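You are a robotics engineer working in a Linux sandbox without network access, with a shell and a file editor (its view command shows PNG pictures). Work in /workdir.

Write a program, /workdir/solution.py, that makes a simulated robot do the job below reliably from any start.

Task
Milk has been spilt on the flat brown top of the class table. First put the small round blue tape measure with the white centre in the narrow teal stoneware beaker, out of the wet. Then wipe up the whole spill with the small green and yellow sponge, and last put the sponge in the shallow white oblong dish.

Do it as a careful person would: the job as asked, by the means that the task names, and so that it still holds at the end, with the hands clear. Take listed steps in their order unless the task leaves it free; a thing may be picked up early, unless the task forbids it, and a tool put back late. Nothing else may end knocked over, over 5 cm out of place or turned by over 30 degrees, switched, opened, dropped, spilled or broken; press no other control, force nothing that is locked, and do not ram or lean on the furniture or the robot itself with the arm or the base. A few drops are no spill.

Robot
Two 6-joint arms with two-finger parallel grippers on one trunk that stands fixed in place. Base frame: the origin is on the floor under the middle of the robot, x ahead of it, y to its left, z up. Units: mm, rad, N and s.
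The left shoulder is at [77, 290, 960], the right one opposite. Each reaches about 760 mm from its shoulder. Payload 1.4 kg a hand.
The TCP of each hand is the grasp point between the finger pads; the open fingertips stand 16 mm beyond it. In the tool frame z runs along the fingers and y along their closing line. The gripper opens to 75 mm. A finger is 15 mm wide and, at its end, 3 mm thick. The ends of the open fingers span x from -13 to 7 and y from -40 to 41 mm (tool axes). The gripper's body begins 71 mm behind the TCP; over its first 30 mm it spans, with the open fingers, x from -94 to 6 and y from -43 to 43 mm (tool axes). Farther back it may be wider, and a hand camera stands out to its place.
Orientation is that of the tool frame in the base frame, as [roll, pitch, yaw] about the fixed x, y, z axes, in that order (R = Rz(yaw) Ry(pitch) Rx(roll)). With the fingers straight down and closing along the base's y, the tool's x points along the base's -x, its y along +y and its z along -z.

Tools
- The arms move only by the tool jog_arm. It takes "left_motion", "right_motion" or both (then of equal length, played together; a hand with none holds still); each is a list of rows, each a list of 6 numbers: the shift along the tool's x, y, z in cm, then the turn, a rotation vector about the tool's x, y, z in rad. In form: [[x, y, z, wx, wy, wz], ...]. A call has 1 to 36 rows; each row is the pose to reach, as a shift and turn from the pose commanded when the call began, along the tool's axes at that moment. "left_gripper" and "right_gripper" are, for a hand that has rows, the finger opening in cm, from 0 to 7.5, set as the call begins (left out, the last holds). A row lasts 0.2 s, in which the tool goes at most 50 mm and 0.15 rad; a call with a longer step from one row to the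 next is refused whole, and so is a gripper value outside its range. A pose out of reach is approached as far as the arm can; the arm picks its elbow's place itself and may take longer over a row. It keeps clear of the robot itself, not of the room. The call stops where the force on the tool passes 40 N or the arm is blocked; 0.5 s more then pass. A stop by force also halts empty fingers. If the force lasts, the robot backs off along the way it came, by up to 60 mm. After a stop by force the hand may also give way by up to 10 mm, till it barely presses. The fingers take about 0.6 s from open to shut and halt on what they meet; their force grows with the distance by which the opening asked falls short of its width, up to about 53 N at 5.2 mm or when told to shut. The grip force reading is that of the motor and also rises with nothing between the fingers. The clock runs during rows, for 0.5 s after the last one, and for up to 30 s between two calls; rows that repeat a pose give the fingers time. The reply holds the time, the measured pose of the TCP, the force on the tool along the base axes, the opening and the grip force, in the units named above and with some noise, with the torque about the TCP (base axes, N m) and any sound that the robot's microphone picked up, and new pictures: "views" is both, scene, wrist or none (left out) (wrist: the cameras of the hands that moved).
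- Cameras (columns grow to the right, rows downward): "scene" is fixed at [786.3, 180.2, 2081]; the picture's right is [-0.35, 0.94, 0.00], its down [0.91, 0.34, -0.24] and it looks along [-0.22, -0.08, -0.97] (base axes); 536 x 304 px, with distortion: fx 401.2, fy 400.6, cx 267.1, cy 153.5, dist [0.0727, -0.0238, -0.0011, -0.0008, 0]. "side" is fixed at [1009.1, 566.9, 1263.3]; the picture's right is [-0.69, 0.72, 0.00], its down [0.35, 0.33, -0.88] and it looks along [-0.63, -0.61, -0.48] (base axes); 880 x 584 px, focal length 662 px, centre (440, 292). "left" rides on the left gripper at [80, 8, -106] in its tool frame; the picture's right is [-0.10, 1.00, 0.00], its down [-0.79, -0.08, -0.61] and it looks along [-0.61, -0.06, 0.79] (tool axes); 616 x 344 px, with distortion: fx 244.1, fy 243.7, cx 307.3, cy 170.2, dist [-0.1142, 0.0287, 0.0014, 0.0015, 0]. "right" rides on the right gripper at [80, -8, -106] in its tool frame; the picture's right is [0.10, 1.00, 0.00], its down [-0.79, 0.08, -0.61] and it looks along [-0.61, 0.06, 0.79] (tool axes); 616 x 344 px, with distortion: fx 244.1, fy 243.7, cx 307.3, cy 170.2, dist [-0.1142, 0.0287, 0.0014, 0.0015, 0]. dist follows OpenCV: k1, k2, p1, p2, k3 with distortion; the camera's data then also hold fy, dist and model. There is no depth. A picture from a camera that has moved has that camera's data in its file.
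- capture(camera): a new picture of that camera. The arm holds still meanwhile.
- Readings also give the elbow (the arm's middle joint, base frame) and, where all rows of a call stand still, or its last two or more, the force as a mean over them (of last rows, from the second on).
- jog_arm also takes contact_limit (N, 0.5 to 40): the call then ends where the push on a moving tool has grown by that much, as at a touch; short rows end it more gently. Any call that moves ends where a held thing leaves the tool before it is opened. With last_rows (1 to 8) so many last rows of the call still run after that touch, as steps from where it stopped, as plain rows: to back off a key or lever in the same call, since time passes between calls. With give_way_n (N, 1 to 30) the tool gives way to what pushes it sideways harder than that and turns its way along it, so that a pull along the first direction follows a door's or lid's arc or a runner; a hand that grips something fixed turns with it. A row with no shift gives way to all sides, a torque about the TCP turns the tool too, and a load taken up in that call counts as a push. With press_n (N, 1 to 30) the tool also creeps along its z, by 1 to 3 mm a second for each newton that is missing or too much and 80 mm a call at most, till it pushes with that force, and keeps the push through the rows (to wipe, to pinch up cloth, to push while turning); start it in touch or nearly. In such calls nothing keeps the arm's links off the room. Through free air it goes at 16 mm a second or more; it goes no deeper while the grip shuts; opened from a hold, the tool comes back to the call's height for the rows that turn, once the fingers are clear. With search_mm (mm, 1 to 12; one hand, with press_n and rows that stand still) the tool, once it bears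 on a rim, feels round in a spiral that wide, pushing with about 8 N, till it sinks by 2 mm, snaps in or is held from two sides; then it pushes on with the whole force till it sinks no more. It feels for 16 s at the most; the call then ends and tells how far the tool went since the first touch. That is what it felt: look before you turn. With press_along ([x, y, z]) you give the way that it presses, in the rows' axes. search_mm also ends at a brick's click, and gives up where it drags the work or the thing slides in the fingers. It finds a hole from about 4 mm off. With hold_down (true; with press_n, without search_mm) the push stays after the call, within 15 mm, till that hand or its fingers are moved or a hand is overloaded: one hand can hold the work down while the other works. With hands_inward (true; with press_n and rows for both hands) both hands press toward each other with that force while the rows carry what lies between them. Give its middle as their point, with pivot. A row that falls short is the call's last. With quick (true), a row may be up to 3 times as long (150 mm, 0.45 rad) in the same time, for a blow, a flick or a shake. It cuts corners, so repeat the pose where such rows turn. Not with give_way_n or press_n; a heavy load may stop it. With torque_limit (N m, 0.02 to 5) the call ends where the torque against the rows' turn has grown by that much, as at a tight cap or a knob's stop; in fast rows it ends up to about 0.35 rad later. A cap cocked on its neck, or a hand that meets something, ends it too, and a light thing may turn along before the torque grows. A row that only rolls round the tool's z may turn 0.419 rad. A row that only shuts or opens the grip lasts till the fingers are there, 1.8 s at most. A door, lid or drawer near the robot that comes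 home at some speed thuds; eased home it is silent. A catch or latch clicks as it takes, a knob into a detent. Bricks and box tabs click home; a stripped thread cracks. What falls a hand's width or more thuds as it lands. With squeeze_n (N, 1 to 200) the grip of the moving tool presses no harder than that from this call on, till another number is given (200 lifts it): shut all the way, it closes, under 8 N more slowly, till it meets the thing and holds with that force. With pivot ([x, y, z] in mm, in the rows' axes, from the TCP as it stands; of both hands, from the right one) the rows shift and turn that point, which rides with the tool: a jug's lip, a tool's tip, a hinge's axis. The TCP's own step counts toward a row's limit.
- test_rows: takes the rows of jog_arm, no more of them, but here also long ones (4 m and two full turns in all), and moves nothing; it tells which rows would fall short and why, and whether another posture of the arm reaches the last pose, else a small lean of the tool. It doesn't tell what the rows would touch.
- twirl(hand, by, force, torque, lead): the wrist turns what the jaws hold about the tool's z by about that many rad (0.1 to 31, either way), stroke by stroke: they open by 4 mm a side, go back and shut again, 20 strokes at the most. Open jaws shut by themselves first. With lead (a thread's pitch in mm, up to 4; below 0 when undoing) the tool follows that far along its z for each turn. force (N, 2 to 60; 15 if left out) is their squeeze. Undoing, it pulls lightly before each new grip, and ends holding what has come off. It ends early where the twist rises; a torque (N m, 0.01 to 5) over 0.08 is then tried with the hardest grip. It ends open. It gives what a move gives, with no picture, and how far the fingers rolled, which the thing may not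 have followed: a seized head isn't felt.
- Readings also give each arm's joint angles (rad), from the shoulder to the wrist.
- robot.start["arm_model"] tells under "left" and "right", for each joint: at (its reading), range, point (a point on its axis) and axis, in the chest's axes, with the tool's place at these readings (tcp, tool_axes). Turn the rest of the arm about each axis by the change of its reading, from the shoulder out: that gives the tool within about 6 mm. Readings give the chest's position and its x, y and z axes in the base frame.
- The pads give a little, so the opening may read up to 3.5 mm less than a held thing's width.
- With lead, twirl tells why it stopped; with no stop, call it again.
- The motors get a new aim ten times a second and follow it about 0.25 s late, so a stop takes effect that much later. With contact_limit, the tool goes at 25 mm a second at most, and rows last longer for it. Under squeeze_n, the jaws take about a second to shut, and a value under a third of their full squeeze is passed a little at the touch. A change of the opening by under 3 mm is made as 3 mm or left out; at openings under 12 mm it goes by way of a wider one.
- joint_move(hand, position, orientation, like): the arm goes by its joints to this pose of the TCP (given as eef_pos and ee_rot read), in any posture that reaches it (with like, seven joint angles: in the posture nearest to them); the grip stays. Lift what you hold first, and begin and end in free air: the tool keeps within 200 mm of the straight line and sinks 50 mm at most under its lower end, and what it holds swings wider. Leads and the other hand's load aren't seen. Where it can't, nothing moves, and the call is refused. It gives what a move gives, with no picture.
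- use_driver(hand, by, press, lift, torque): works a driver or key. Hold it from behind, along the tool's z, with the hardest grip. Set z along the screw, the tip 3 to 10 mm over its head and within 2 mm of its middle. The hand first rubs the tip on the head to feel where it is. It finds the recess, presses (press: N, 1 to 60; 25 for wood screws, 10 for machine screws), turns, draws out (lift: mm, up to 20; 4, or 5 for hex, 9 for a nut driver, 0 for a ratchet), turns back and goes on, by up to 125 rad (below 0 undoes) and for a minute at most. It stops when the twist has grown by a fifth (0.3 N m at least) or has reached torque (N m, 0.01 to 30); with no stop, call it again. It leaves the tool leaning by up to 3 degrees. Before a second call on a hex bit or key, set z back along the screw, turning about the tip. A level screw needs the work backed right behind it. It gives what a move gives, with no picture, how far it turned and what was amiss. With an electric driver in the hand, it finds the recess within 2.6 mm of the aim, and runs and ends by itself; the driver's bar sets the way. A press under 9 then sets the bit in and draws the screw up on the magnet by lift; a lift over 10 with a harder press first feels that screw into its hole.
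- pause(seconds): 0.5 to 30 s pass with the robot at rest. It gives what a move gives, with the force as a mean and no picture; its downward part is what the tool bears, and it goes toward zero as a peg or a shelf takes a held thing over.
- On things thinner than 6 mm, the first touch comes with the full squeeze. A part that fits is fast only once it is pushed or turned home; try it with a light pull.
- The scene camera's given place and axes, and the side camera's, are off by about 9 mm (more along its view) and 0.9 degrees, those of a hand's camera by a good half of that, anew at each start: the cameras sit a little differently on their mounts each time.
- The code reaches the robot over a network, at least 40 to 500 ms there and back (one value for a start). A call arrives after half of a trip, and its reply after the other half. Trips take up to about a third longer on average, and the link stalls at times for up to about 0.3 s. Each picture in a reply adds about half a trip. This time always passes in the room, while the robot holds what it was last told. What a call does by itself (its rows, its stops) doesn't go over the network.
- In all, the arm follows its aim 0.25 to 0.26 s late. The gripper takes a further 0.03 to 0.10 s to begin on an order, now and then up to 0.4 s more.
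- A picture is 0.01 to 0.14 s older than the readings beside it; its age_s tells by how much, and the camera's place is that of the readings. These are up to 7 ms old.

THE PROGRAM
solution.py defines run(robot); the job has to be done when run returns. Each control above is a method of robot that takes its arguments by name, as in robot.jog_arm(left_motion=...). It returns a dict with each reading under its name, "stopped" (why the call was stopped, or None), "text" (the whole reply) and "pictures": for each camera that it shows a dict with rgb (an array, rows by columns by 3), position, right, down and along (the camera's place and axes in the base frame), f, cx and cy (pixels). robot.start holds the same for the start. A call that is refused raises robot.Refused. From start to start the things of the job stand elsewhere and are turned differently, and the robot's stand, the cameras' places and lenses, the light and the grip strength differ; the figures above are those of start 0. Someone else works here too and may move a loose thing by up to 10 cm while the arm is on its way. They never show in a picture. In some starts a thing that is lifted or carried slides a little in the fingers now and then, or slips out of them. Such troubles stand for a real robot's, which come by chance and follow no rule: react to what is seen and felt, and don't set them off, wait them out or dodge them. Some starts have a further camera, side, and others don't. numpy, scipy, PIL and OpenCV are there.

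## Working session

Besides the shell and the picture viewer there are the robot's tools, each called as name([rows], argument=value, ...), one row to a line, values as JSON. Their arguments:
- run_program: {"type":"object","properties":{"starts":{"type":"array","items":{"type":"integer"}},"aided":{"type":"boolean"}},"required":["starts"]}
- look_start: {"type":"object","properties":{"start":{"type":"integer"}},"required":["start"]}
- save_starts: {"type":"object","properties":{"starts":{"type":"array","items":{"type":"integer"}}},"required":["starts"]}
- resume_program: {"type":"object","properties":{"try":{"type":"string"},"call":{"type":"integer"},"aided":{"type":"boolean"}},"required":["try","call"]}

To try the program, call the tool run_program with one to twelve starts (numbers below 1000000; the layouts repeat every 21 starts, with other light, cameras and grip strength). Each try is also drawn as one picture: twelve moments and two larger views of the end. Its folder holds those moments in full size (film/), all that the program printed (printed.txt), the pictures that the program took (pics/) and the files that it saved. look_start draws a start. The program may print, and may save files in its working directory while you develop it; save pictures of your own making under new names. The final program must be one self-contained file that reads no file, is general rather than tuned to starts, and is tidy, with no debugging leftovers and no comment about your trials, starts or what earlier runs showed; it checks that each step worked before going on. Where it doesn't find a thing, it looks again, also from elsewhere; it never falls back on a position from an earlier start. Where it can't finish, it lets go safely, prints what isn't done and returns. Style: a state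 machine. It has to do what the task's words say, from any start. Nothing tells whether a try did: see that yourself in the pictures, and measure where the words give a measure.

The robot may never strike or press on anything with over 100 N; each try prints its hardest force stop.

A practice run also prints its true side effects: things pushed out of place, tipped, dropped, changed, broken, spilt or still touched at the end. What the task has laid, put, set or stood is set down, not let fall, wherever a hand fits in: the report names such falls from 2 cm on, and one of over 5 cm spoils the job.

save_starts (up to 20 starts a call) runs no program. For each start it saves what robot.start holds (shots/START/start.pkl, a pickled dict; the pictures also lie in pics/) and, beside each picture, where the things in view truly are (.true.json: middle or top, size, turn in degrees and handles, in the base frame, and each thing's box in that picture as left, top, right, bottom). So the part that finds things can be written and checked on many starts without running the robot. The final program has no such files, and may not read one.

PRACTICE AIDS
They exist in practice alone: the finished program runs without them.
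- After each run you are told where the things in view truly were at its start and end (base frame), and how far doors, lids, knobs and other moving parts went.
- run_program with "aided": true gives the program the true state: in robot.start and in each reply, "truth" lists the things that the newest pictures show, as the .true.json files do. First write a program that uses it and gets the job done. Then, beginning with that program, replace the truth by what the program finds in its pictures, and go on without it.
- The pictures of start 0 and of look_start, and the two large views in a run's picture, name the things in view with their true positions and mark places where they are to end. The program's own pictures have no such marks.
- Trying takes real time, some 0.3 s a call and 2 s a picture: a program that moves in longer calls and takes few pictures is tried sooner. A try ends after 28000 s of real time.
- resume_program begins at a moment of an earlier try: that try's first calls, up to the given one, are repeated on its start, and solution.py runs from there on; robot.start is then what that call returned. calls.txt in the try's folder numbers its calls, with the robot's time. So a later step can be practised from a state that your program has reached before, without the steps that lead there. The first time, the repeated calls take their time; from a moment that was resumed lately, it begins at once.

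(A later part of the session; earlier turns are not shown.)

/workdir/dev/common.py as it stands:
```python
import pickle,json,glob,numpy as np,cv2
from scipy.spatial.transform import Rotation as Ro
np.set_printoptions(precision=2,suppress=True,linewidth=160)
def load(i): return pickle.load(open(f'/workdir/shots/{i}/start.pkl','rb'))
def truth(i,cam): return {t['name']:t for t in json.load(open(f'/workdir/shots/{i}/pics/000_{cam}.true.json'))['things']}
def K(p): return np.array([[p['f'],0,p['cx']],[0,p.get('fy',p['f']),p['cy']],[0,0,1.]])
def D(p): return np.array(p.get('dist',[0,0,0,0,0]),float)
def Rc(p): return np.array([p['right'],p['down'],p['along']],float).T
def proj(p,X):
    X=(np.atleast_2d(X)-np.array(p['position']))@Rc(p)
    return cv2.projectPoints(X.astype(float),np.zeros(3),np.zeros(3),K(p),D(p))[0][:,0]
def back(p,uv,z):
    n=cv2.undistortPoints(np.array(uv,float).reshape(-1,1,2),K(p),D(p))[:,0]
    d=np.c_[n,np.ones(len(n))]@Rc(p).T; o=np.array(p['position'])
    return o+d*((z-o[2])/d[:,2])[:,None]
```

View /workdir/dev/m.png

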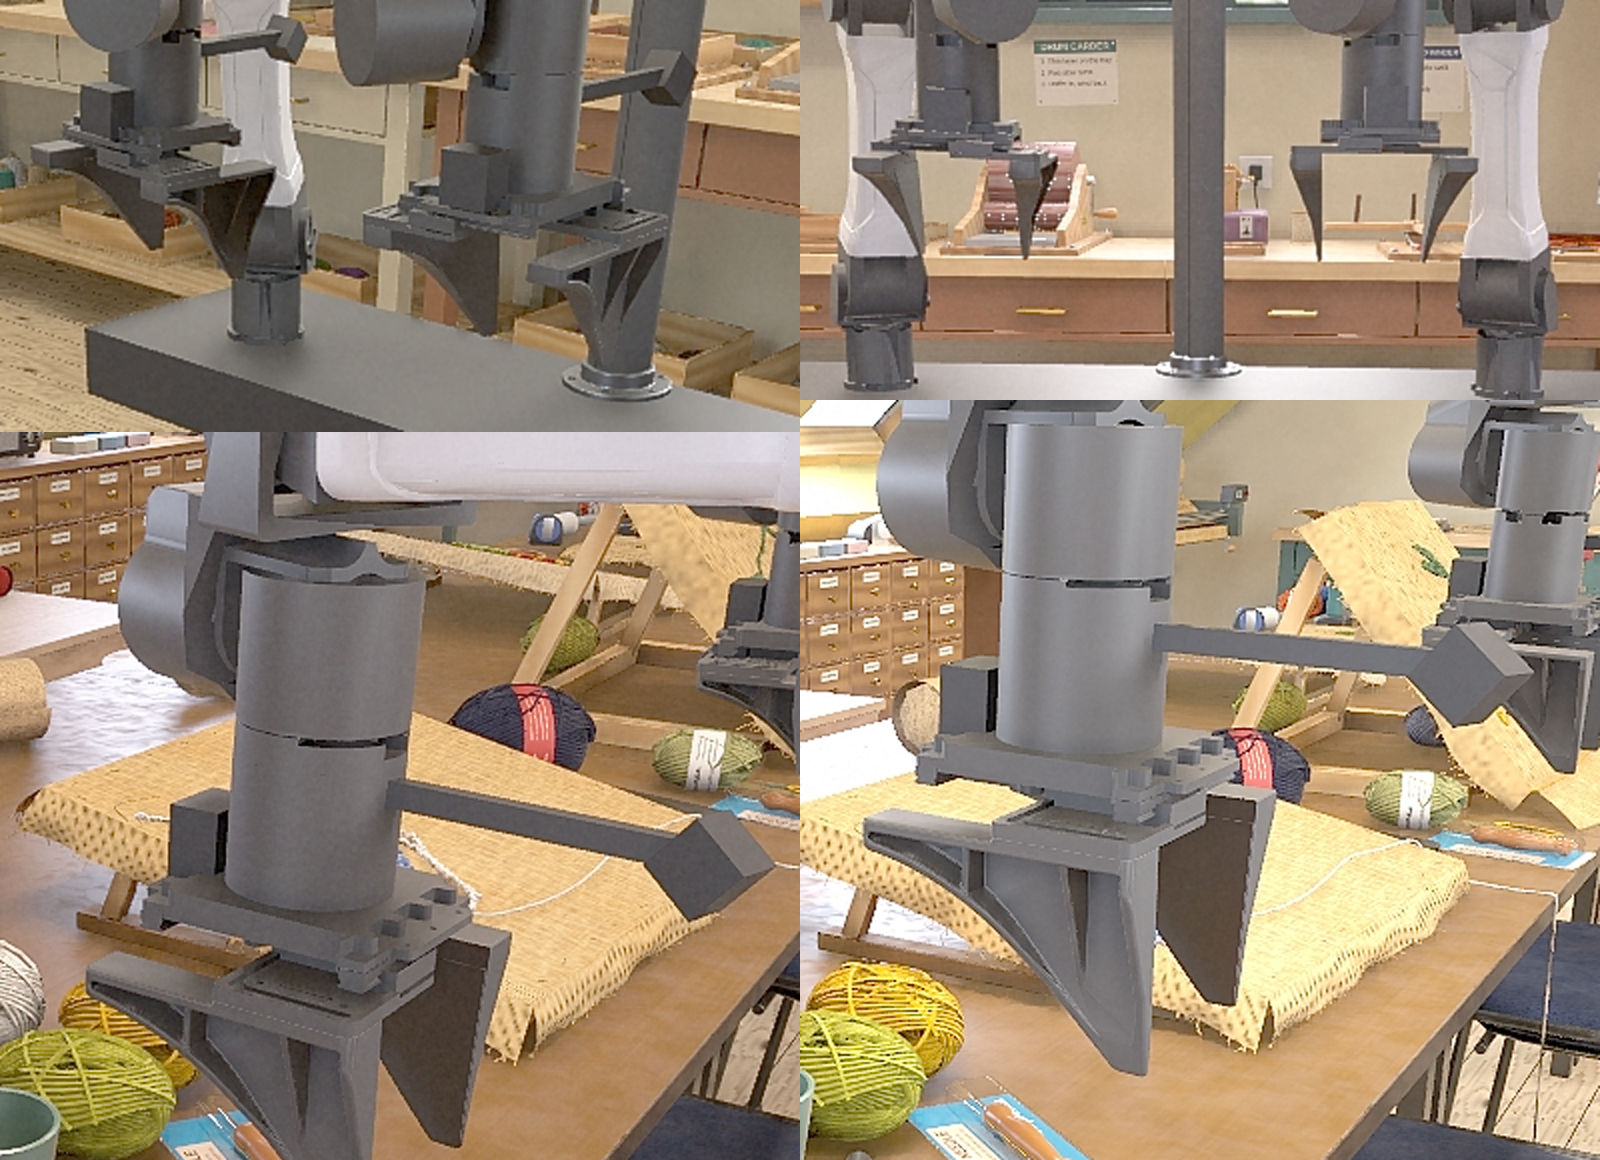

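```bash
cd /workdir/dev; cat > lib0.py <<'E'
import pickle, time
import numpy as np, cv2
from scipy.spatial.transform import Rotation
np.set_printoptions(precision=1,suppress=True,linewidth=200)
def rotvec(v): return cv2.Rodrigues(np.asarray(v,float))[0]
def log_rot(R): return Rotation.from_matrix(R).as_rotvec()
def aim(yaw,pitch):
    c,s=np.cos(pitch),np.sin(pitch)
    return rotvec([0,0,yaw])@np.array([[-c,0,s],[0,1,0],[-s,0,-c]])
class Kin:
    def __init__(s,m,chest):
        use=[i for i,a in enumerate(m['axis']) if np.linalg.norm(a)>.5]; s.use=use
        s.at=np.array(m['at'])[use]; s.rng=np.array(m['range'])[use]
        s.pt=np.array(m['point'])[use]+chest; a=np.array(m['axis'])[use]; s.ax=a/np.linalg.norm(a,axis=1)[:,None]
        s.tcp=np.array(m['tcp'])+chest; s.R=Rotation.from_matrix(np.array(m['tool_axes']).T).as_matrix()
    def fk(s,q,jac=False):
        R=np.eye(3);t=np.zeros(3);P=[];A=[]
        for i in range(6):
            P.append(R@s.pt[i]+t);A.append(R@s.ax[i])
            Ri=rotvec(s.ax[i]*(q[i]-s.at[i])); t=t+R@(s.pt[i]-Ri@s.pt[i]); R=R@Ri
        p=R@s.tcp+t
        if not jac: return p,R@s.R
        A=np.array(A);P=np.array(P)
        return p,R@s.R,np.vstack([np.cross(A,p-P).T,A.T]),P
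    def ik(s,p,R,q=None):
        q=s.at.copy() if q is None else np.array(q,float)
        for _ in range(60):
            pp,RR,J,_=s.fk(q,True); e=np.r_[p-pp,200*log_rot(R@RR.T)]; J[3:]*=200
            if np.linalg.norm(e)<.05: break
            d=np.linalg.solve(J.T@J+25*np.eye(6),J.T@e); q=np.clip(q+d*min(1,.4/np.abs(d).max()),s.rng[:,0],s.rng[:,1])
        return q,np.linalg.norm(e)
E
cat > a2.py <<'E'
from common import *
from lib0 import *
np.set_printoptions(precision=2)
s=load(0)
k={h:Kin(s['arm_model'][h],np.array([0,0,960.])) for h in('left','right')}
def show(h,p,yaw,ps):
    for pit in ps:
        q,e=k[h].ik(np.array(p,float),aim(np.radians(yaw),np.radians(pit)))
        P=k[h].fk(q,True)[3]
        print(h,p,yaw,pit,'err %.1f'%e,q,'ext %.0f'%np.linalg.norm(P[3]-P[1]))
show('right',[394,-165,760],22,[0,15,30])
show('right',[650,-50,810],23,[15,20,25,30,35,40])
show('right',[650,-50,880],23,[25,30,35,40])
show('left',[510,70,765],-90,[0,20,30,35,40])
show('left',[510,70,765],90,[0,-20,-30])
show('left',[710,100,770],0,[25,30,35,40,45,50])
show('left',[710,100,830],0,[35,40,45,50])
show('left',[600,230,765],0,[10,20,30,40])
show('left',[600,230,765],-90,[0,20,30,40])
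show('left',[650,-50,810],-30,[25,30,35,40])
E
python3 a2.py
```

```text
right [394, -165, 760] 22 0 err 0.0 [0.38 0.76 1.69 0.69 1.57 0.  ] ext 386
right [394, -165, 760] 22 15 err 0.0 [0.38 0.57 2.03 0.28 1.57 0.  ] ext 323
right [394, -165, 760] 22 30 err 0.0 [ 0.38  0.45  2.33 -0.16  1.57  0.  ] ext 260
right [650, -50, 810] 23 15 err 87.8 [ 0.4   1.52  0.03  1.3   1.57 -0.  ] ext 514
right [650, -50, 810] 23 20 err 68.0 [ 0.4   1.52  0.03  1.22  1.57 -0.  ] ext 514
right [650, -50, 810] 23 25 err 48.6 [ 0.4   1.51  0.05  1.13  1.57 -0.  ] ext 514
right [650, -50, 810] 23 30 err 31.3 [ 0.4   1.46  0.16  0.98  1.57 -0.  ] ext 516
right [650, -50, 810] 23 35 err 29.9 [ 0.4   1.37  0.38  0.79  1.57 -0.  ] ext 515
right [650, -50, 810] 23 40 err 0.0 [ 0.4   1.23  0.68  0.53  1.57 -0.  ] ext 504
right [650, -50, 880] 23 25 err 62.0 [ 0.4   1.4   0.03  1.25  1.57 -0.  ] ext 514
right [650, -50, 880] 23 30 err 42.2 [ 0.4   1.4   0.03  1.17  1.57 -0.  ] ext 514
right [650, -50, 880] 23 35 err 22.6 [ 0.4   1.4   0.03  1.08  1.57 -0.  ] ext 514
right [650, -50, 880] 23 40 err 0.7 [ 0.4   1.31  0.24  0.89  1.57 -0.  ] ext 516
left [510, 70, 765] -90 0 err 0.0 [ 0.55  1.32  0.58  1.25  1.57 -1.02] ext 509
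left [510, 70, 765] -90 20 err 0.0 [ 0.44  1.05  1.1   0.84  1.26 -1.1 ] ext 470
left [510, 70, 765] -90 30 err 0.0 [ 0.39  0.99  1.24  0.7   1.09 -1.13] ext 453
left [510, 70, 765] -90 35 err 0.0 [ 0.36  0.97  1.3   0.63  1.   -1.14] ext 445
left [510, 70, 765] -90 40 err 0.0 [ 0.34  0.95  1.36  0.56  0.92 -1.14] ext 438
left [510, 70, 765] 90 0 err 0.0 [0.39 1.05 1.1  0.99 1.57 1.96] ext 469
left [510, 70, 765] 90 -20 err 0.0 [0.28 1.   1.33 0.72 1.24 1.87] ext 442
left [510, 70, 765] 90 -30 err 0.0 [0.24 1.01 1.39 0.61 1.06 1.84] ext 433
left [710, 100, 770] 0 25 err 84.1 [0.31 1.56 0.1  1.03 1.7  0.28] ext 515
left [710, 100, 770] 0 30 err 64.8 [0.32 1.53 0.19 0.89 1.73 0.28] ext 516
left [710, 100, 770] 0 35 err 47.0 [0.33 1.42 0.43 0.69 1.75 0.27] ext 514
left [710, 100, 770] 0 40 err 29.7 [0.33 1.43 0.43 0.59 1.78 0.26] ext 514
left [710, 100, 770] 0 45 err 11.0 [0.34 1.38 0.58 0.41 1.81 0.24] ext 509
left [710, 100, 770] 0 50 err 0.0 [0.35 1.43 0.53 0.34 1.84 0.23] ext 511
left [710, 100, 830] 0 35 err 52.8 [0.33 1.51 0.03 0.99 1.75 0.27] ext 513
left [710, 100, 830] 0 40 err 36.9 [0.33 1.47 0.13 0.85 1.78 0.26] ext 515
left [710, 100, 830] 0 45 err 17.6 [0.34 1.34 0.43 0.61 1.81 0.24] ext 514
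left [710, 100, 830] 0 50 err 0.0 [0.35 1.37 0.41 0.52 1.84 0.23] ext 514
left [600, 230, 765] 0 10 err 13.2 [0.13 1.37 0.47 1.13 1.59 0.12] ext 513
left [600, 230, 765] 0 20 err 0.0 [0.13 1.14 0.93 0.73 1.62 0.12] ext 486
left [600, 230, 765] 0 30 err 0.0 [0.14 0.97 1.31 0.34 1.64 0.12] ext 445
left [600, 230, 765] 0 40 err 0.0 [ 0.15  0.88  1.58 -0.01  1.67  0.11] ext 405
left [600, 230, 765] -90 0 err 18.6 [ 0.21  1.59  0.03  1.51  1.57 -1.36] ext 513
left [600, 230, 765] -90 20 err 6.1 [ 0.1   1.35  0.49  1.25  1.22 -1.46] ext 512
left [600, 230, 765] -90 30 err 4.0 [ 0.05  1.56  0.08  1.46  1.05 -1.51] ext 515
left [600, 230, 765] -90 40 err 4.9 [-0.01  1.6   0.04  1.49  0.87 -1.57] ext 514
left [650, -50, 810] -30 25 err 89.9 [0.54 1.53 0.03 1.11 1.58 0.01] ext 513
left [650, -50, 810] -30 30 err 70.5 [0.54 1.54 0.03 1.02 1.58 0.01] ext 513
left [650, -50, 810] -30 35 err 52.7 [0.54 1.52 0.09 0.9  1.58 0.01] ext 515
left [650, -50, 810] -30 40 err 34.4 [0.54 1.48 0.21 0.74 1.58 0.01] ext 516
```

```bash
cd /workdir/dev; cat > lib1.py <<'E'
LOG=[]
def save():
    pickle.dump(LOG,open('log.pkl','wb'))
def thing(r,n):
    for t in r.get('truth',[]) if isinstance(r.get('truth'),list) else r.get('truth',{}).get('things',[]):
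        if t['name']==n: return t
class Arm:
    def __init__(s,robot,h):
        s.robot=robot;s.h=h;s.r=robot.start
        s.kin=Kin(robot.start['arm_model'][h],np.array([0,0,960.])) if 'arm_model' in robot.start else None
        s.read(robot.start);s.cp=s.p.copy();s.cR=s.R.copy()
    def read(s,r):
        s.r=r;h=s.h;s.p=np.array(r[h+'_eef_pos']);s.R=Rotation.from_euler('xyz',r[h+'_ee_rot']).as_matrix()
        s.F=np.array(r[h+'_ft_force']);s.gap=r[h+'_finger_gap']
    def path(s,poses,tag='',grip=None,views='none',**kw):
        rows=[list(map(float,np.r_[s.cR.T@(p-s.cp)/10,log_rot(s.cR.T@R)])) for p,R in poses]
        a={s.h+'_motion':rows}
        if grip is not None: a[s.h+'_gripper']=grip/10
        r=s.robot.jog_arm(views=views,**a,**kw); s.read(r)
        s.cp,s.cR=np.array(poses[-1][0],float),poses[-1][1]
        print(f"{r['time']:.1f} {tag} p",s.p,'p-c',s.p-s.cp,'dR',np.degrees(log_rot(s.R@s.cR.T)),'F',s.F,'gap',s.gap,r[s.h+'_grasp_force'],r['stopped'] or '')
        LOG.append(dict(tag=tag,h=s.h,cp=s.cp,cR=s.cR,r=r))
        if r['stopped']: s.cp=s.p.copy()
        return r
    def go(s,p,R=None,step=25,hold=1,**kw):
        p=np.array(p,float);R=s.cR if R is None else R
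        w=log_rot(s.cR.T@R);n=int(max(1,np.ceil(np.linalg.norm(p-s.cp)/step),np.ceil(np.linalg.norm(w)/.1)))
        return s.path([(s.cp+(p-s.cp)*k/n,s.cR@rotvec(w*k/n)) for k in range(1,n+1)]+[(p,R)]*hold,**kw)
    def rel(s,d,**kw): return s.go(s.cp+np.array(d,float),**kw)
rad=np.radians
E
cat > e1.py <<'E'
def run(robot):
    try: main(robot)
    finally: save()
def main(robot):
    st=robot.start; LOG.append(dict(tag='start',r=st))
    print(type(st['truth']),str(st['truth'])[:200])
    T=np.array(thing(st,'tape measure')['centre']);B=np.array(thing(st,'stoneware beaker')['centre'])
    a=Arm(robot,'right')
    R=aim(rad(22),rad(15))
    a.go([T[0],T[1],930],R,tag='hi',views='wrist')
    a.go([T[0],T[1],850],R,tag='mid',views='wrist')
    a.go([T[0],T[1],800],R,tag='low',views='both')
    r=a.go([T[0],T[1],750],R,tag='touch',views='wrist',step=3,contact_limit=6)
    print(r['text'])
    a.rel([0,0,0],tag='still')
    a.rel([0,0,6],tag='up')
    r=a.rel([0,0,0],tag='grip',grip=0,hold=6,squeeze_n=25,views='wrist')
    print(thing(r,'tape measure'))
    r=a.rel([0,0,60],tag='lift',views='wrist');print(thing(r,'tape measure'))
    r=a.go([T[0],T[1],900],tag='lift',views='wrist');print(thing(r,'tape measure'))
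    R=aim(rad(23),rad(42))
    r=a.go([560,-90,900],R,tag='pre',views='wrist');print(thing(r,'tape measure'))
    r=a.go([B[0],B[1],880],R,tag='over',views='both');print(thing(r,'tape measure'))
    for k in range(3):
        t=np.array(thing(r,'tape measure')['centre'])
        r=a.rel([B[0]-t[0],B[1]-t[1],850-t[2]],tag='ctr',views='wrist');print(thing(r,'tape measure'))
    robot.capture(camera='side')
    r=a.rel([0,0,-70],tag='in',step=3,contact_limit=4,views='both');print(r['text'],thing(r,'tape measure'),thing(r,'stoneware beaker'))
    robot.capture(camera='side')
    a.rel([0,0,6],tag='up')
    r=a.rel([0,0,0],tag='open',grip=a.gap+7,hold=4,views='wrist');print(r['text'],thing(r,'tape measure'),thing(r,'stoneware beaker'))
    r=a.rel([0,0,70],tag='out',views='both',step=10)
E
cat lib0.py lib1.py e1.py > ../solution.py
```

```text
(no output)
```

run_program(starts=[0], aided=true)

```text
start 0: the program ran to its end; ended at 36 s after 20 calls; force stops 0; side effects: sponge was laid on the spill, not wiped over it; picture: runs/003_start0/film.png
truly, at the start (base frame, mm): tape measure middle [394.0, -165.0, 748.0], turned -143.0 degrees; stoneware beaker middle [650.0, -50.0, 783.0], turned 0.0 degrees; sponge middle [510.0, 70.0, 756.0]; wool soap dish top [710.0, 100.0, 746.0], turned 0.0 degrees; cotton reel middle [479.0, -67.0, 763.0], turned -25.0 degrees; punch needle pack middle [552.0, -211.0, 752.0], turned -35.0 degrees; marker pen middle [585.0, -73.0, 749.0], turned -60.0 degrees; yarn ball middle [674.0, -175.0, 780.0], turned 10.0 degrees
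truly, at the end (base frame, mm): tape measure middle [650.0, -50.0, 760.0], turned -140.0 degrees; stoneware beaker middle [650.0, -50.0, 783.0], turned 0.0 degrees; sponge middle [510.0, 70.0, 756.0]; wool soap dish top [710.0, 100.0, 746.0], turned 0.0 degrees; marker pen middle [585.0, -73.0, 749.0], turned -60.0 degrees; yarn ball middle [674.0, -175.0, 780.0], turned 10.0 degrees; yarn ball middle [775.0, -84.0, 780.0], turned -20.0 degrees; cotton reel middle [479.0, -67.0, 763.0], turned -25.0 degrees; wool soap dish middle [710.0, 100.0, 748.0], turned 0.0 degrees; punch needle pack middle [552.0, -211.0, 752.0], turned -35.0 degrees; yarn ball middle [699.0, -285.0, 780.0], turned -15.0 degrees; yarn ball middle [895.0, -165.0, 780.0], turned -10.0 degrees; yarn ball middle [841.0, -269.0, 780.0], turned -20.0 degrees; yarn ball middle [970.0, -48.0, 780.0], turned -15.0 degrees; straw mobile middle [989.0, -179.0, 1013.0], turned to 0.0 degrees (shut -90.0, open 90.0); yarn ball middle [969.0, 110.0, 780.0], turned 25.0 degrees
truly, parts that move: straw mobile turns from -90 (shut) to 90 (open) degrees: 0 at the start, 0 to 0 on the way, 0 at the end
 0.0, -0.01]
left_finger_gap: 75.1
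left_grasp_force: 0.1
left_joint angles: [0.513, 0.232, 0.0, 1.421, 1.484, 1.569, 0.511]
left_elbow: [129.9, 260.1, 1217.0]
right_eef_pos: [643.9, -52.0, 862.3]
right_ee_rot: [-3.134, 0.728, -2.738]
right_ft_force: [-9.0, -3.9, -1.5]
right_moment: [0.03, -0.09, -0.02]
right_finger_gap: 52.6
right_grasp_force: 20.6
right_joint angles: [0.403, 1.101, 0.0, 0.742, 0.569, 1.578, 0.0]
right_elbow: [295.0, -200.0, 1078.9]
right joints allow a turn about the tool's z of: [2.094, -2.094]
chest position: [-0.0, -0.0, 960.1]
chest axes: [[1.0, 0.0, 0.0], [0.0, 1.0, 0.0], [0.0, 0.0, 1.0]]
stopped in row 2 (right hand): the force on the tool changed by as much as was asked; the commanded pose now lies on the row's line, as far along as the tool got {'name': 'tape measure', 'centre': [649.0, -50.0, 843.0], 'size': [51.0, 51.0, 16.0], 'yaw': -139.0, 'tilt': 26, 'foot_top_z': [822.0, 864.0]} {'name': 'stoneware beaker', 'centre': [650.0, -50.0, 783.0], 'size': [86.0, 82.0, 86.0], 'yaw': 0.0, 'tilt': 0, 'foot_top_z': [740.0, 826.0]}
31.2 up p [643.3 -50.6 862.9] p-c [-0.6  1.4 -5.4] dR [-0.4  0.1 -0.1] F [ 0.4  0.2 -1.4] gap 52.6 20.7 
33.2 open p [644.2 -50.4 865.3] p-c [ 0.3  1.6 -3. ] dR [-0.3 -0.  -0.1] F [-2.8 -1.6 -2.2] gap 59.6 0.0 
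time: 33.2
left_eef_pos: [304.3, 137.4, 1016.1]
left_ee_rot: [-3.138, 0.003, 3.14]
left_ft_force: [0.2, -0.6, 0.5]
left_mean force: [-0.12, 0.1, -0.22]
left_moment: [-0.02, -0.01, 0.01]
left_finger_gap: 75.1
left_grasp_force: 0.1
left_joint angles: [0.513, 0.232, 0.0, 1.421, 1.484, 1.569, 0.511]
left_elbow: [129.9, 260.1, 1217.0]
right_eef_pos: [644.2, -50.4, 865.3]
right_ee_rot: [-3.134, 0.731, -2.736]
right_ft_force: [-2.8, -1.6, -2.2]
right_mean force: [-3.57, -1.62, -1.98]
right_moment: [0.04, -0.01, 0.01]
right_finger_gap: 59.6
right_grasp_force: 0.0
right_joint angles: [0.405, 1.1, 0.0, 0.737, 0.574, 1.578, 0.0]
right_elbow: [294.9, -199.0, 1080.0]
right joints allow a turn about the tool's z of: [2.094, -2.094]
chest position: [-0.0, -0.0, 960.1]
chest axes: [[1.0, 0.0, 0.0], [0.0, 1.0, 0.0], [0.0, 0.0, 1.0]] {'name': 'tape measure', 'centre': [650.0, -50.0, 760.0], 'size': [51.0, 51.0, 16.0], 'yaw': -140.0, 'tilt': 20, 'foot_top_z': [743.0, 778.0]} {'name': 'stoneware beaker', 'centre': [650.0, -50.0, 783.0], 'size': [86.0, 82.0, 86.0], 'yaw': 0.0, 'tilt': 0, 'foot_top_z': [740.0, 826.0]}
35.5 out p [640.  -51.6 920.6] p-c [ -3.9   0.4 -17.7] dR [-0.7  0.9 -0.1] F [ 0.5 -0.7 -0.5] gap 59.6 0.0
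```

```bash
cd /workdir/runs/003_start0; ls . pics film | head -80 | tr '\n' ' '; grep -E '^[0-9]+\.[0-9] |^\{|^stopped' printed.txt | cut -c1-230; cat calls.txt | head -5 | cut -c1-200
```

```text
.: calls.txt film film.png log.pkl pics printed.txt solution.py  film: 00_0s.png 01_5s.png 02_5s.png 03_11s.png 04_18s.png 05_18s.png 06_24s.png 07_24s.png 08_29s.png 09_35s.png 10_35s.png 11_36s.png  pics: 000_left.json 000_left.png 000_right.json 000_right.png 000_scene.json 000_scene.png 000_side.json 000_side.png 001_right.json 001_right.png 002_right.json 002_right.png 003_right.json 003_right.png 003_scene.json 003_scene.png 004_right.json 004_right.png 008_right.json 008_right.png 009_right.json 009_right.png 011_right.json 011_right.png 012_right.json 012_right.png 013_right.json 013_right.png 013_scene.json 013_scene.png 014_right.json 014_right.png 015_right.json 015_right.png 016_right.json 016_right.png 017_side.json 017_side.png 018_right.json 018_right.png 018_scene.json 018_scene.png 019_side.json 019_side.png 021_right.json 021_right.png 022_right.json 022_right.png 022_scene.json 022_scene.png 2.1 hi p [ 395.3 -166.3  934.1] p-c [ 1.3 -1.3  4.1] dR [ 0.  -0.7 -0.3] F [0.9 0.4 1.1] gap 75.1 0.2 
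3.9 mid p [ 397.  -164.   853.8] p-c [3.  1.  3.8] dR [ 0.  -0.9 -0.1] F [-1.  -1.2  2.5] gap 75.1 0.0 
5.4 low p [ 396.8 -164.5  805.1] p-c [2.8 0.5 5.1] dR [ 0.1 -0.9 -0.1] F [-1.1 -0.5  1.8] gap 75.1 0.1 
10.0 touch p [ 397.1 -164.4  761.2] p-c [ 3.1  0.6 11.2] dR [ 0.1 -0.9 -0.1] F [-0.3 -0.7  0.3] gap 75.1 0.1 stopped in row 18 (right hand): the force on the tool changed by as much as was asked; the commanded pose now lies on the
stopped in row 18 (right hand): the force on the tool changed by as much as was asked; the commanded pose now lies on the row's line, as far along as the tool got
11.3 still p [ 397.1 -164.4  761.1] p-c [ 0.   0.  -0.1] dR [ 0.1 -0.9 -0.1] F [-0.7  0.9  0.4] gap 75.1 0.1 
12.5 up p [ 395.7 -164.8  761.5] p-c [-1.4 -0.4 -5.7] dR [-0.1 -0.6 -0.2] F [ 0.7  0.2 -1.8] gap 75.1 0.0 
15.9 grip p [ 394.3 -165.6  762.2] p-c [-2.8 -1.2 -5. ] dR [-0.2 -0.3 -0.3] F [2.1 1.1 0.4] gap 52.6 20.8 
{'name': 'tape measure', 'centre': [396.0, -170.0, 748.0], 'size': [51.0, 51.0, 16.0], 'yaw': -142.0, 'tilt': 0, 'foot_top_z': [740.0, 756.0]}
17.6 lift p [ 392.7 -166.   818.3] p-c [-4.4 -1.6 -8.9] dR [-0.3 -0.1 -0.2] F [-1.8 -0.5 -2.8] gap 52.6 21.2 
{'name': 'tape measure', 'centre': [395.0, -170.0, 804.0], 'size': [51.0, 51.0, 16.0], 'yaw': -142.0, 'tilt': 0, 'foot_top_z': [796.0, 812.0]}
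19.2 lift p [ 389.6 -166.9  890.6] p-c [-4.4 -1.9 -9.4] dR [-0.3 -0.1 -0.1] F [ 3.4  1.  -2.1] gap 52.6 21.0 
{'name': 'tape measure', 'centre': [392.0, -172.0, 876.0], 'size': [51.0, 51.0, 16.0], 'yaw': -142.0, 'tilt': 0, 'foot_top_z': [868.0, 884.0]}
21.9 pre p [555.5 -94.5 900.3] p-c [-4.5 -4.5  0.3] dR [-0.3 -0.1 -0.5] F [-3.4 -1.9 -0.1] gap 52.6 21.0 
{'name': 'tape measure', 'centre': [562.0, -95.0, 883.0], 'size': [51.0, 51.0, 16.0], 'yaw': -140.0, 'tilt': 27, 'foot_top_z': [862.0, 904.0]}
23.9 over p [648.2 -54.4 884.8] p-c [-1.8 -4.4  4.8] dR [-0.  -0.8 -0.5] F [-15.2  -6.9  -2.6] gap 52.6 20.5 
{'name': 'tape measure', 'centre': [654.0, -54.0, 867.0], 'size': [51.0, 51.0, 16.0], 'yaw': -140.0, 'tilt': 27, 'foot_top_z': [845.0, 888.0]}
25.3 ctr p [642.5 -50.3 854.9] p-c [-3.5 -4.3 -8.1] dR [-0.5  0.4 -0.1] F [ 9.1  3.4 -0.8] gap 52.6 21.5 
{'name': 'tape measure', 'centre': [648.0, -50.0, 835.0], 'size': [51.0, 51.0, 16.0], 'yaw': -139.0, 'tilt': 26, 'foot_top_z': [814.0, 856.0]}
26.6 ctr p [645.8 -49.1 875.4] p-c [-2.2 -3.1 -2.6] dR [-0.1 -0.5 -0.1] F [-3.6 -1.8 -0.2] gap 52.6 21.2 
{'name': 'tape measure', 'centre': [651.0, -49.0, 856.0], 'size': [51.0, 51.0, 16.0], 'yaw': -139.0, 'tilt': 27, 'foot_top_z': [835.0, 877.0]}
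27.9 ctr p [643.8 -49.7 867.4] p-c [-3.2 -2.7 -4.6] dR [-0.4  0.1 -0.1] F [14.1  5.2 -0.2] gap 52.6 21.3 
{'name': 'tape measure', 'centre': [649.0, -49.0, 848.0], 'size': [51.0, 51.0, 16.0], 'yaw': -139.0, 'tilt': 26, 'foot_top_z': [826.0, 869.0]}
29.5 in p [643.9 -52.  862.3] p-c [-3.1 -5.  60.3] dR [-0.4  0.1 -0.2] F [-9.  -3.9 -1.5] gap 52.6 20.6 stopped in row 2 (right hand): the force on the tool changed by as much as was asked; the commanded pose now lies on the row's
stopped in row 2 (right hand): the force on the tool changed by as much as was asked; the commanded pose now lies on the row's line, as far along as the tool got {'name': 'tape measure', 'centre': [649.0, -50.0, 843.0], 'size': [5
31.2 up p [643.3 -50.6 862.9] p-c [-0.6  1.4 -5.4] dR [-0.4  0.1 -0.1] F [ 0.4  0.2 -1.4] gap 52.6 20.7 
33.2 open p [644.2 -50.4 865.3] p-c [ 0.3  1.6 -3. ] dR [-0.3 -0.  -0.1] F [-2.8 -1.6 -2.2] gap 59.6 0.0 
35.5 out p [640.  -51.6 920.6] p-c [ -3.9   0.4 -17.7] dR [-0.7  0.9 -0.1] F [ 0.5 -0.7 -0.5] gap 59.6 0.0 
1 2.1 s jog_arm
2 3.9 s jog_arm
3 5.4 s jog_arm
4 10.0 s jog_arm
5 11.3 s jog_arm
```

View /workdir/runs/003_start0/film.png

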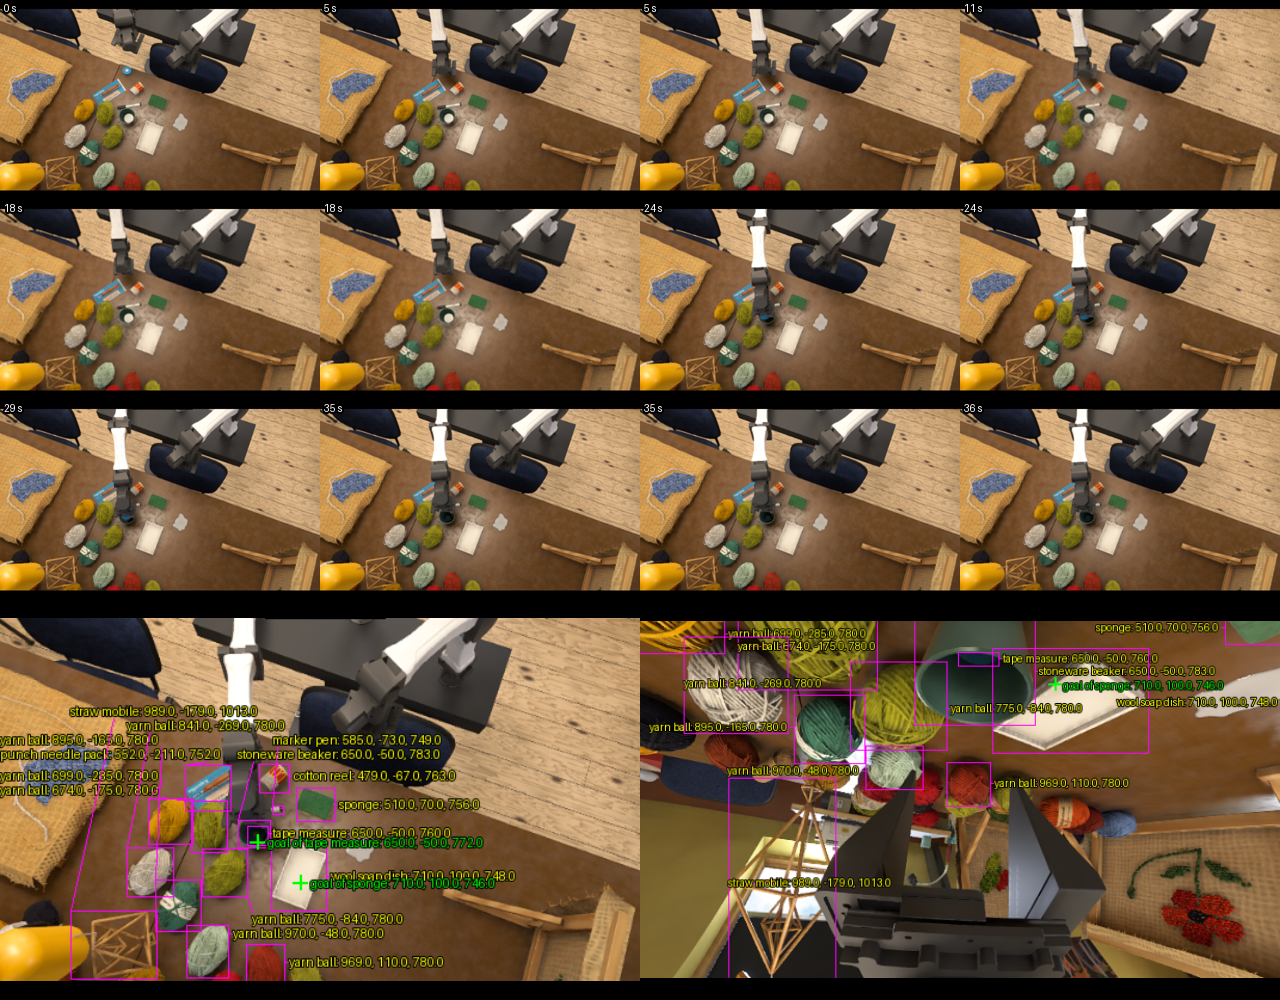

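```bash
cd /workdir; cat > dev/pm.py <<'E'
import sys,cv2,numpy as np,glob
d=sys.argv[1]; cols=int(sys.argv[2]); sc=float(sys.argv[3]); ims=[]
names=[]
for n in sys.argv[4:]: names+=sorted(glob.glob(f'/workdir/runs/{d}*/pics/{n}*.png'))
for f in names:
    im=cv2.imread(f); k=sc*616/im.shape[1]
    im=cv2.resize(im,None,fx=k,fy=k,interpolation=cv2.INTER_AREA if k<1 else cv2.INTER_CUBIC)
    cv2.putText(im,f.split('/')[-3][8:]+' '+f.split('/')[-1][:-4],(5,15),0,.5,(0,255,255),1); ims.append(im)
H=max(i.shape[0] for i in ims);W=max(i.shape[1] for i in ims)
ims=[cv2.copyMakeBorder(i,0,H-i.shape[0],0,W-i.shape[1],0) for i in ims]
while len(ims)%cols: ims.append(np.zeros_like(ims[0]))
cv2.imwrite('/workdir/dev/m.png',np.vstack([np.hstack(ims[i:i+cols]) for i in range(0,len(ims),cols)]))
E
python3 dev/pm.py 003 3 0.9 001_r 002_r 003_r 004_r 008_r 012_r 013_r 018_r 021_r; python3 - <<'E'
import cv2,numpy as np
m=cv2.imread('/workdir/dev/m.png')
s=cv2.imread('/workdir/runs/003_start0/pics/019_side.png')[120:430,60:60+554]
s2=cv2.imread('/workdir/runs/003_start0/pics/018_scene.png')[100:255,90:90+277]
s2=cv2.resize(s2,(554,310),interpolation=cv2.INTER_CUBIC)
row=np.hstack([s,s2,np.zeros_like(s)]); cv2.imwrite('/workdir/dev/m.png',np.vstack([m,row]))
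E
```

```text
(no output)
```

View /workdir/dev/m.png

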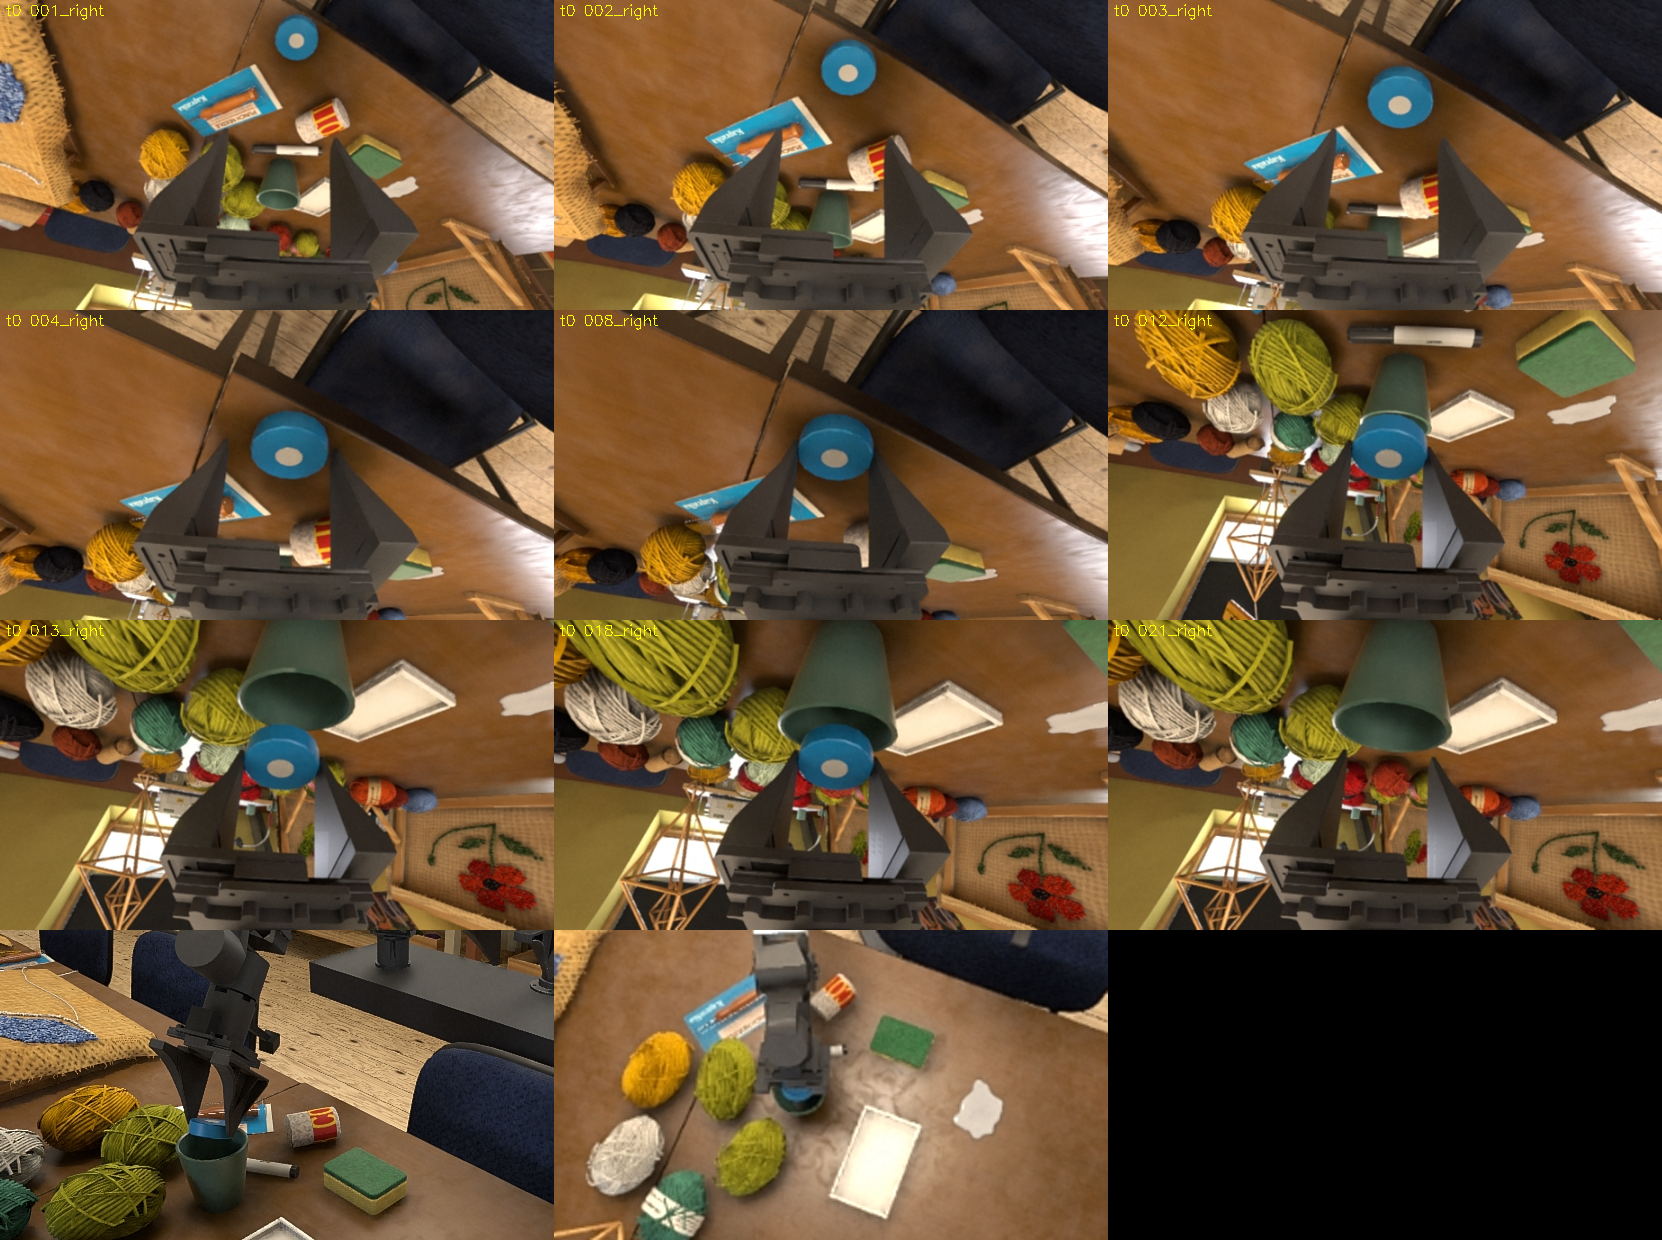

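```bash
cd /workdir/dev; cat > e2.py <<'E'
def run(robot):
    try: main(robot)
    finally: save()
def tr(r,*ns):
    for n in ns:
        t=thing(r,n)
        if t: print('     ',n,{k:v for k,v in t.items() if k not in('name','size')})
def main(robot):
    st=robot.start; LOG.append(dict(tag='start',r=st))
    B=np.array([650,-50,783.])
    a=Arm(robot,'right'); r=st
    for k in range(11):
        t=np.array(thing(r,'tape measure')['centre'])
        r=a.rel([.7*(B[0]+3-t[0]),.7*(B[1]+1.3-t[1]),-6],tag='in',views='wrist',step=3);tr(r,'tape measure','stoneware beaker')
        if not thing(r,'tape measure'): break
    robot.capture(camera='side')
    r=a.rel([0,0,0],tag='open',grip=a.gap+5,hold=4,views='wrist');tr(r,'tape measure','stoneware beaker')
    r=a.rel([0,0,90],tag='out',views='wrist',step=10);tr(r,'tape measure','stoneware beaker')
    a.go([330,-250,1000],aim(0,0),step=35)
    b=Arm(robot,'left')
    R=aim(rad(-90),rad(35))
    b.go([450,100,950],aim(rad(-45),rad(10)),tag='via',views='wrist')
    b.go([510,80,900],aim(rad(-90),rad(15)),tag='hi',views='wrist')
    b.go([510,80,850],R,tag='mid',views='wrist')
    b.go([510,80,805],R,tag='low',views='wrist')
    r=b.go([510,80,765],R,tag='down',views='wrist',step=8);tr(r,'sponge')
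    robot.capture(camera='side')
    r=b.rel([0,0,0],tag='grip',grip=0,hold=6,squeeze_n=15,views='wrist');tr(r,'sponge')
    r=b.rel([0,0,70],tag='lift',views='wrist');tr(r,'sponge')
    r=b.go([480,200,840],aim(0,rad(35)),tag='turn',views='both');tr(r,'sponge')
    robot.capture(camera='side')
E
cat lib0.py lib1.py e2.py > ../solution.py; cat ../runs/003_start0/calls.txt | tr '\n' ';'
python3 - <<'E'
from common import *
for i in range(21):
    p=load(i)['pictures']['scene'];im=p['rgb'].astype(np.float32)
    xs,ys=np.meshgrid(np.arange(400,750,1.),np.arange(140,400,1.),indexing='ij')
    if i==19: ys=ys-50
    uv=proj(p,np.c_[xs.ravel(),ys.ravel(),np.full(xs.size,740.)]).astype(np.float32).reshape(*xs.shape,2)
    o=cv2.remap(im,uv[...,0],uv[...,1],cv2.INTER_LINEAR)
    m=((o[...,2]>.75*o[...,0])&(o.sum(2)>350)).astype(np.uint8)
    n,l,s,c=cv2.connectedComponentsWithStats(m)
    k=[j for j in range(1,n) if s[j,4]>1500 and s[j,0]>0]
    print(i,[(int(c[j,1]+400),int(c[j,0]+ys[0,0]),s[j,3].item(),s[j,2].item(),s[j,4].item()) for j in k],end='; ')
E
```

```text
1 2.1 s jog_arm;2 3.9 s jog_arm;3 5.4 s jog_arm;4 10.0 s jog_arm;5 11.3 s jog_arm;6 12.5 s jog_arm;7 15.9 s jog_arm;8 17.6 s jog_arm;9 19.2 s jog_arm;10 21.9 s jog_arm;11 23.9 s jog_arm;12 25.3 s jog_arm;13 26.6 s jog_arm;14 27.9 s jog_arm;15 28.3 s capture;16 29.5 s jog_arm;17 29.9 s capture;18 31.2 s jog_arm;19 33.2 s jog_arm;20 35.5 s jog_arm;0 [(557, 220, 96, 72, 4954)]; 1 [(578, 231, 97, 73, 4983)]; 2 [(553, 231, 93, 71, 4711)]; 3 [(570, 244, 95, 73, 4927)]; 4 [(557, 226, 94, 71, 4831)]; 5 [(586, 232, 93, 68, 4586)]; 6 [(579, 251, 98, 75, 5212)]; 7 [(571, 238, 96, 73, 5111)]; 8 [(563, 216, 97, 72, 5087)]; 9 [(575, 232, 97, 75, 5123)]; 10 [(568, 228, 97, 73, 5144)]; 11 [(598, 242, 96, 73, 5048)]; 12 [(570, 230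, 92, 69, 4504)]; 13 [(586, 231, 95, 72, 4915)]; 14 [(548, 235, 95, 73, 4978)]; 15 [(579, 233, 96, 71, 4957)]; 16 [(586, 231, 96, 72, 4899)]; 17 [(578, 226, 95, 72, 4937)]; 18 [(559, 207, 94, 70, 4803)]; 19 [(554, 170, 96, 72, 4898)]; 20 [(572, 224, 96, 73, 4950)]; 
```

resume_program(try="003_start0", call=14, aided=true)

```text
start 0: the program ran to its end; ended at 78 s after 25 calls; force stops 0; side effects: pin bowl tipped; pin bowl was pushed out of place; pin bowl is still touched; sponge is still touched; sponge was laid on the spill, not wiped over it; picture: runs/004_start0/film.png
truly, at the start (base frame, mm): tape measure middle [394.0, -165.0, 748.0], turned -143.0 degrees; stoneware beaker middle [650.0, -50.0, 783.0], turned 0.0 degrees; sponge middle [510.0, 70.0, 756.0]; wool soap dish top [710.0, 100.0, 746.0], turned 0.0 degrees; cotton reel middle [479.0, -67.0, 763.0], turned -25.0 degrees; punch needle pack middle [552.0, -211.0, 752.0], turned -35.0 degrees; marker pen middle [585.0, -73.0, 749.0], turned -60.0 degrees; yarn ball middle [674.0, -175.0, 780.0], turned 10.0 degrees
truly, at the end (base frame, mm): stoneware beaker middle [303.0, -250.0, 972.0], turned -23.0 degrees; sponge middle [490.0, 200.0, 814.0]; wool soap dish top [710.0, 100.0, 746.0], turned 0.0 degrees; wool soap dish middle [710.0, 100.0, 748.0], turned 0.0 degrees; cotton reel middle [479.0, -67.0, 763.0], turned -25.0 degrees; marker pen middle [577.0, -77.0, 748.0], turned -60.0 degrees; punch needle pack middle [552.0, -211.0, 752.0], turned -35.0 degrees; stacking chair middle [463.0, 150.0, 414.0], turned 90.0 degrees; yarn ball middle [674.0, -175.0, 780.0], turned 10.0 degrees; yarn ball middle [775.0, -84.0, 780.0], turned -20.0 degrees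; yarn ball middle [699.0, -285.0, 780.0], turned -15.0 degrees
truly, parts that move: straw mobile turns from -90 (shut) to 90 (open) degrees: 0 at the start, 0 to 0 on the way, 0 at the end
2.2 2.4] gap 52.6 20.9 
      tape measure {'centre': [659.0, -49.0, 809.0], 'yaw': -139.0, 'tilt': 30, 'foot_top_z': [786.0, 831.0]}
      stoneware beaker {'centre': [650.0, -50.0, 783.0], 'yaw': 0.0, 'tilt': 0, 'foot_top_z': [740.0, 826.0]}
48.6 open p [654.6 -48.1 830.1] p-c [12.2  7.8 28.7] dR [ 1.9 -3.4 -0.4] F [2.5 1.2 4.4] gap 56.3 0.0 
      tape measure {'centre': [651.0, -49.0, 761.0], 'yaw': -145.0, 'tilt': 20, 'foot_top_z': [742.0, 780.0]}
      stoneware beaker {'centre': [650.0, -50.0, 784.0], 'yaw': 4.0, 'tilt': 2, 'foot_top_z': [739.0, 829.0]}
51.5 out p [637.5 -55.5 881.6] p-c [-4.9  0.4 -9.8] dR [-0.1  1.5 -0.3] F [ 4.7  1.7 -2.6] gap 56.3 0.1 
      tape measure {'centre': [628.0, -60.0, 812.0], 'yaw': -145.0, 'tilt': 15, 'foot_top_z': [795.0, 828.0]}
      stoneware beaker {'centre': [629.0, -59.0, 834.0], 'yaw': 4.0, 'tilt': 3, 'foot_top_z': [788.0, 880.0]}
54.7  p [ 331.3 -246.4  998.7] p-c [ 1.3  3.6 -1.3] dR [ 0.1 -0.8  0.1] F [ 3.7  1.2 -0.2] gap 56.3 0.1 
57.5 via p [447.4  98.6 952.9] p-c [-2.6 -1.4  2.9] dR [ 0.3 -0.2 -0.1] F [-1.5  1.1 -0.9] gap 75.1 0.0 
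60.2 hi p [510.2  78.8 905.5] p-c [ 0.2 -1.2  5.5] dR [-0.  -0.7  0.2] F [-6.5  1.5 -2.1] gap 75.1 0.1 
62.1 mid p [509.8  78.4 843.5] p-c [-0.2 -1.6 -6.5] dR [0.8 0.6 0.2] F [ 5.6 -2.2 -0.6] gap 75.1 0.1 
63.6 low p [512.6  77.2 814.1] p-c [ 2.6 -2.8  9.1] dR [ 0.2 -1.2  0.2] F [-1.  -1.2  1.7] gap 75.1 0.0 
65.6 down p [512.3  78.  770.8] p-c [ 2.3 -2.   5.8] dR [ 0.4 -0.7  0.2] F [-4.7  1.   2. ] gap 75.1 0.1 
      sponge {'centre': [510.0, 70.0, 756.0], 'corners': [[540.0, 115.0, 769.0], [480.0, 115.0, 743.0], [480.0, 25.0, 743.0], [540.0, 25.0, 743.0]], 'top_z': 772.0}
71.7 grip p [513.   76.2 772.3] p-c [ 3.  -3.8  7.3] dR [-0.6 -0.5  0.1] F [-0.8  0.3  2.1] gap 32.0 9.2 
      sponge {'centre': [512.0, 69.0, 757.0], 'corners': [[543.0, 110.0, 746.0], [480.0, 110.0, 746.0], [480.0, 27.0, 745.0], [543.0, 26.0, 744.0]], 'top_z': 774.0}
73.3 lift p [507.7  80.2 827.4] p-c [-2.3  0.2 -7.6] dR [-0.1  0.8  0. ] F [-0.1 -1.  -2.2] gap 30.8 9.1 
      sponge {'centre': [505.0, 71.0, 809.0], 'corners': [[538.0, 111.0, 798.0], [473.0, 112.0, 798.0], [473.0, 29.0, 798.0], [537.0, 29.0, 796.0]], 'top_z': 828.0}
77.6 turn p [479.2 198.3 834.8] p-c [-0.8 -1.7 -5.2] dR [ 0.   0.6 -0.6] F [ 4.2 -1.6 -0.8] gap 30.8 8.9 
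      sponge {'centre': [490.0, 200.0, 814.0], 'corners': [[532.0, 232.0, 801.0], [450.0, 234.0, 806.0], [449.0, 169.0, 804.0], [531.0, 168.0, 800.0]], 'top_z': 835.0}
```

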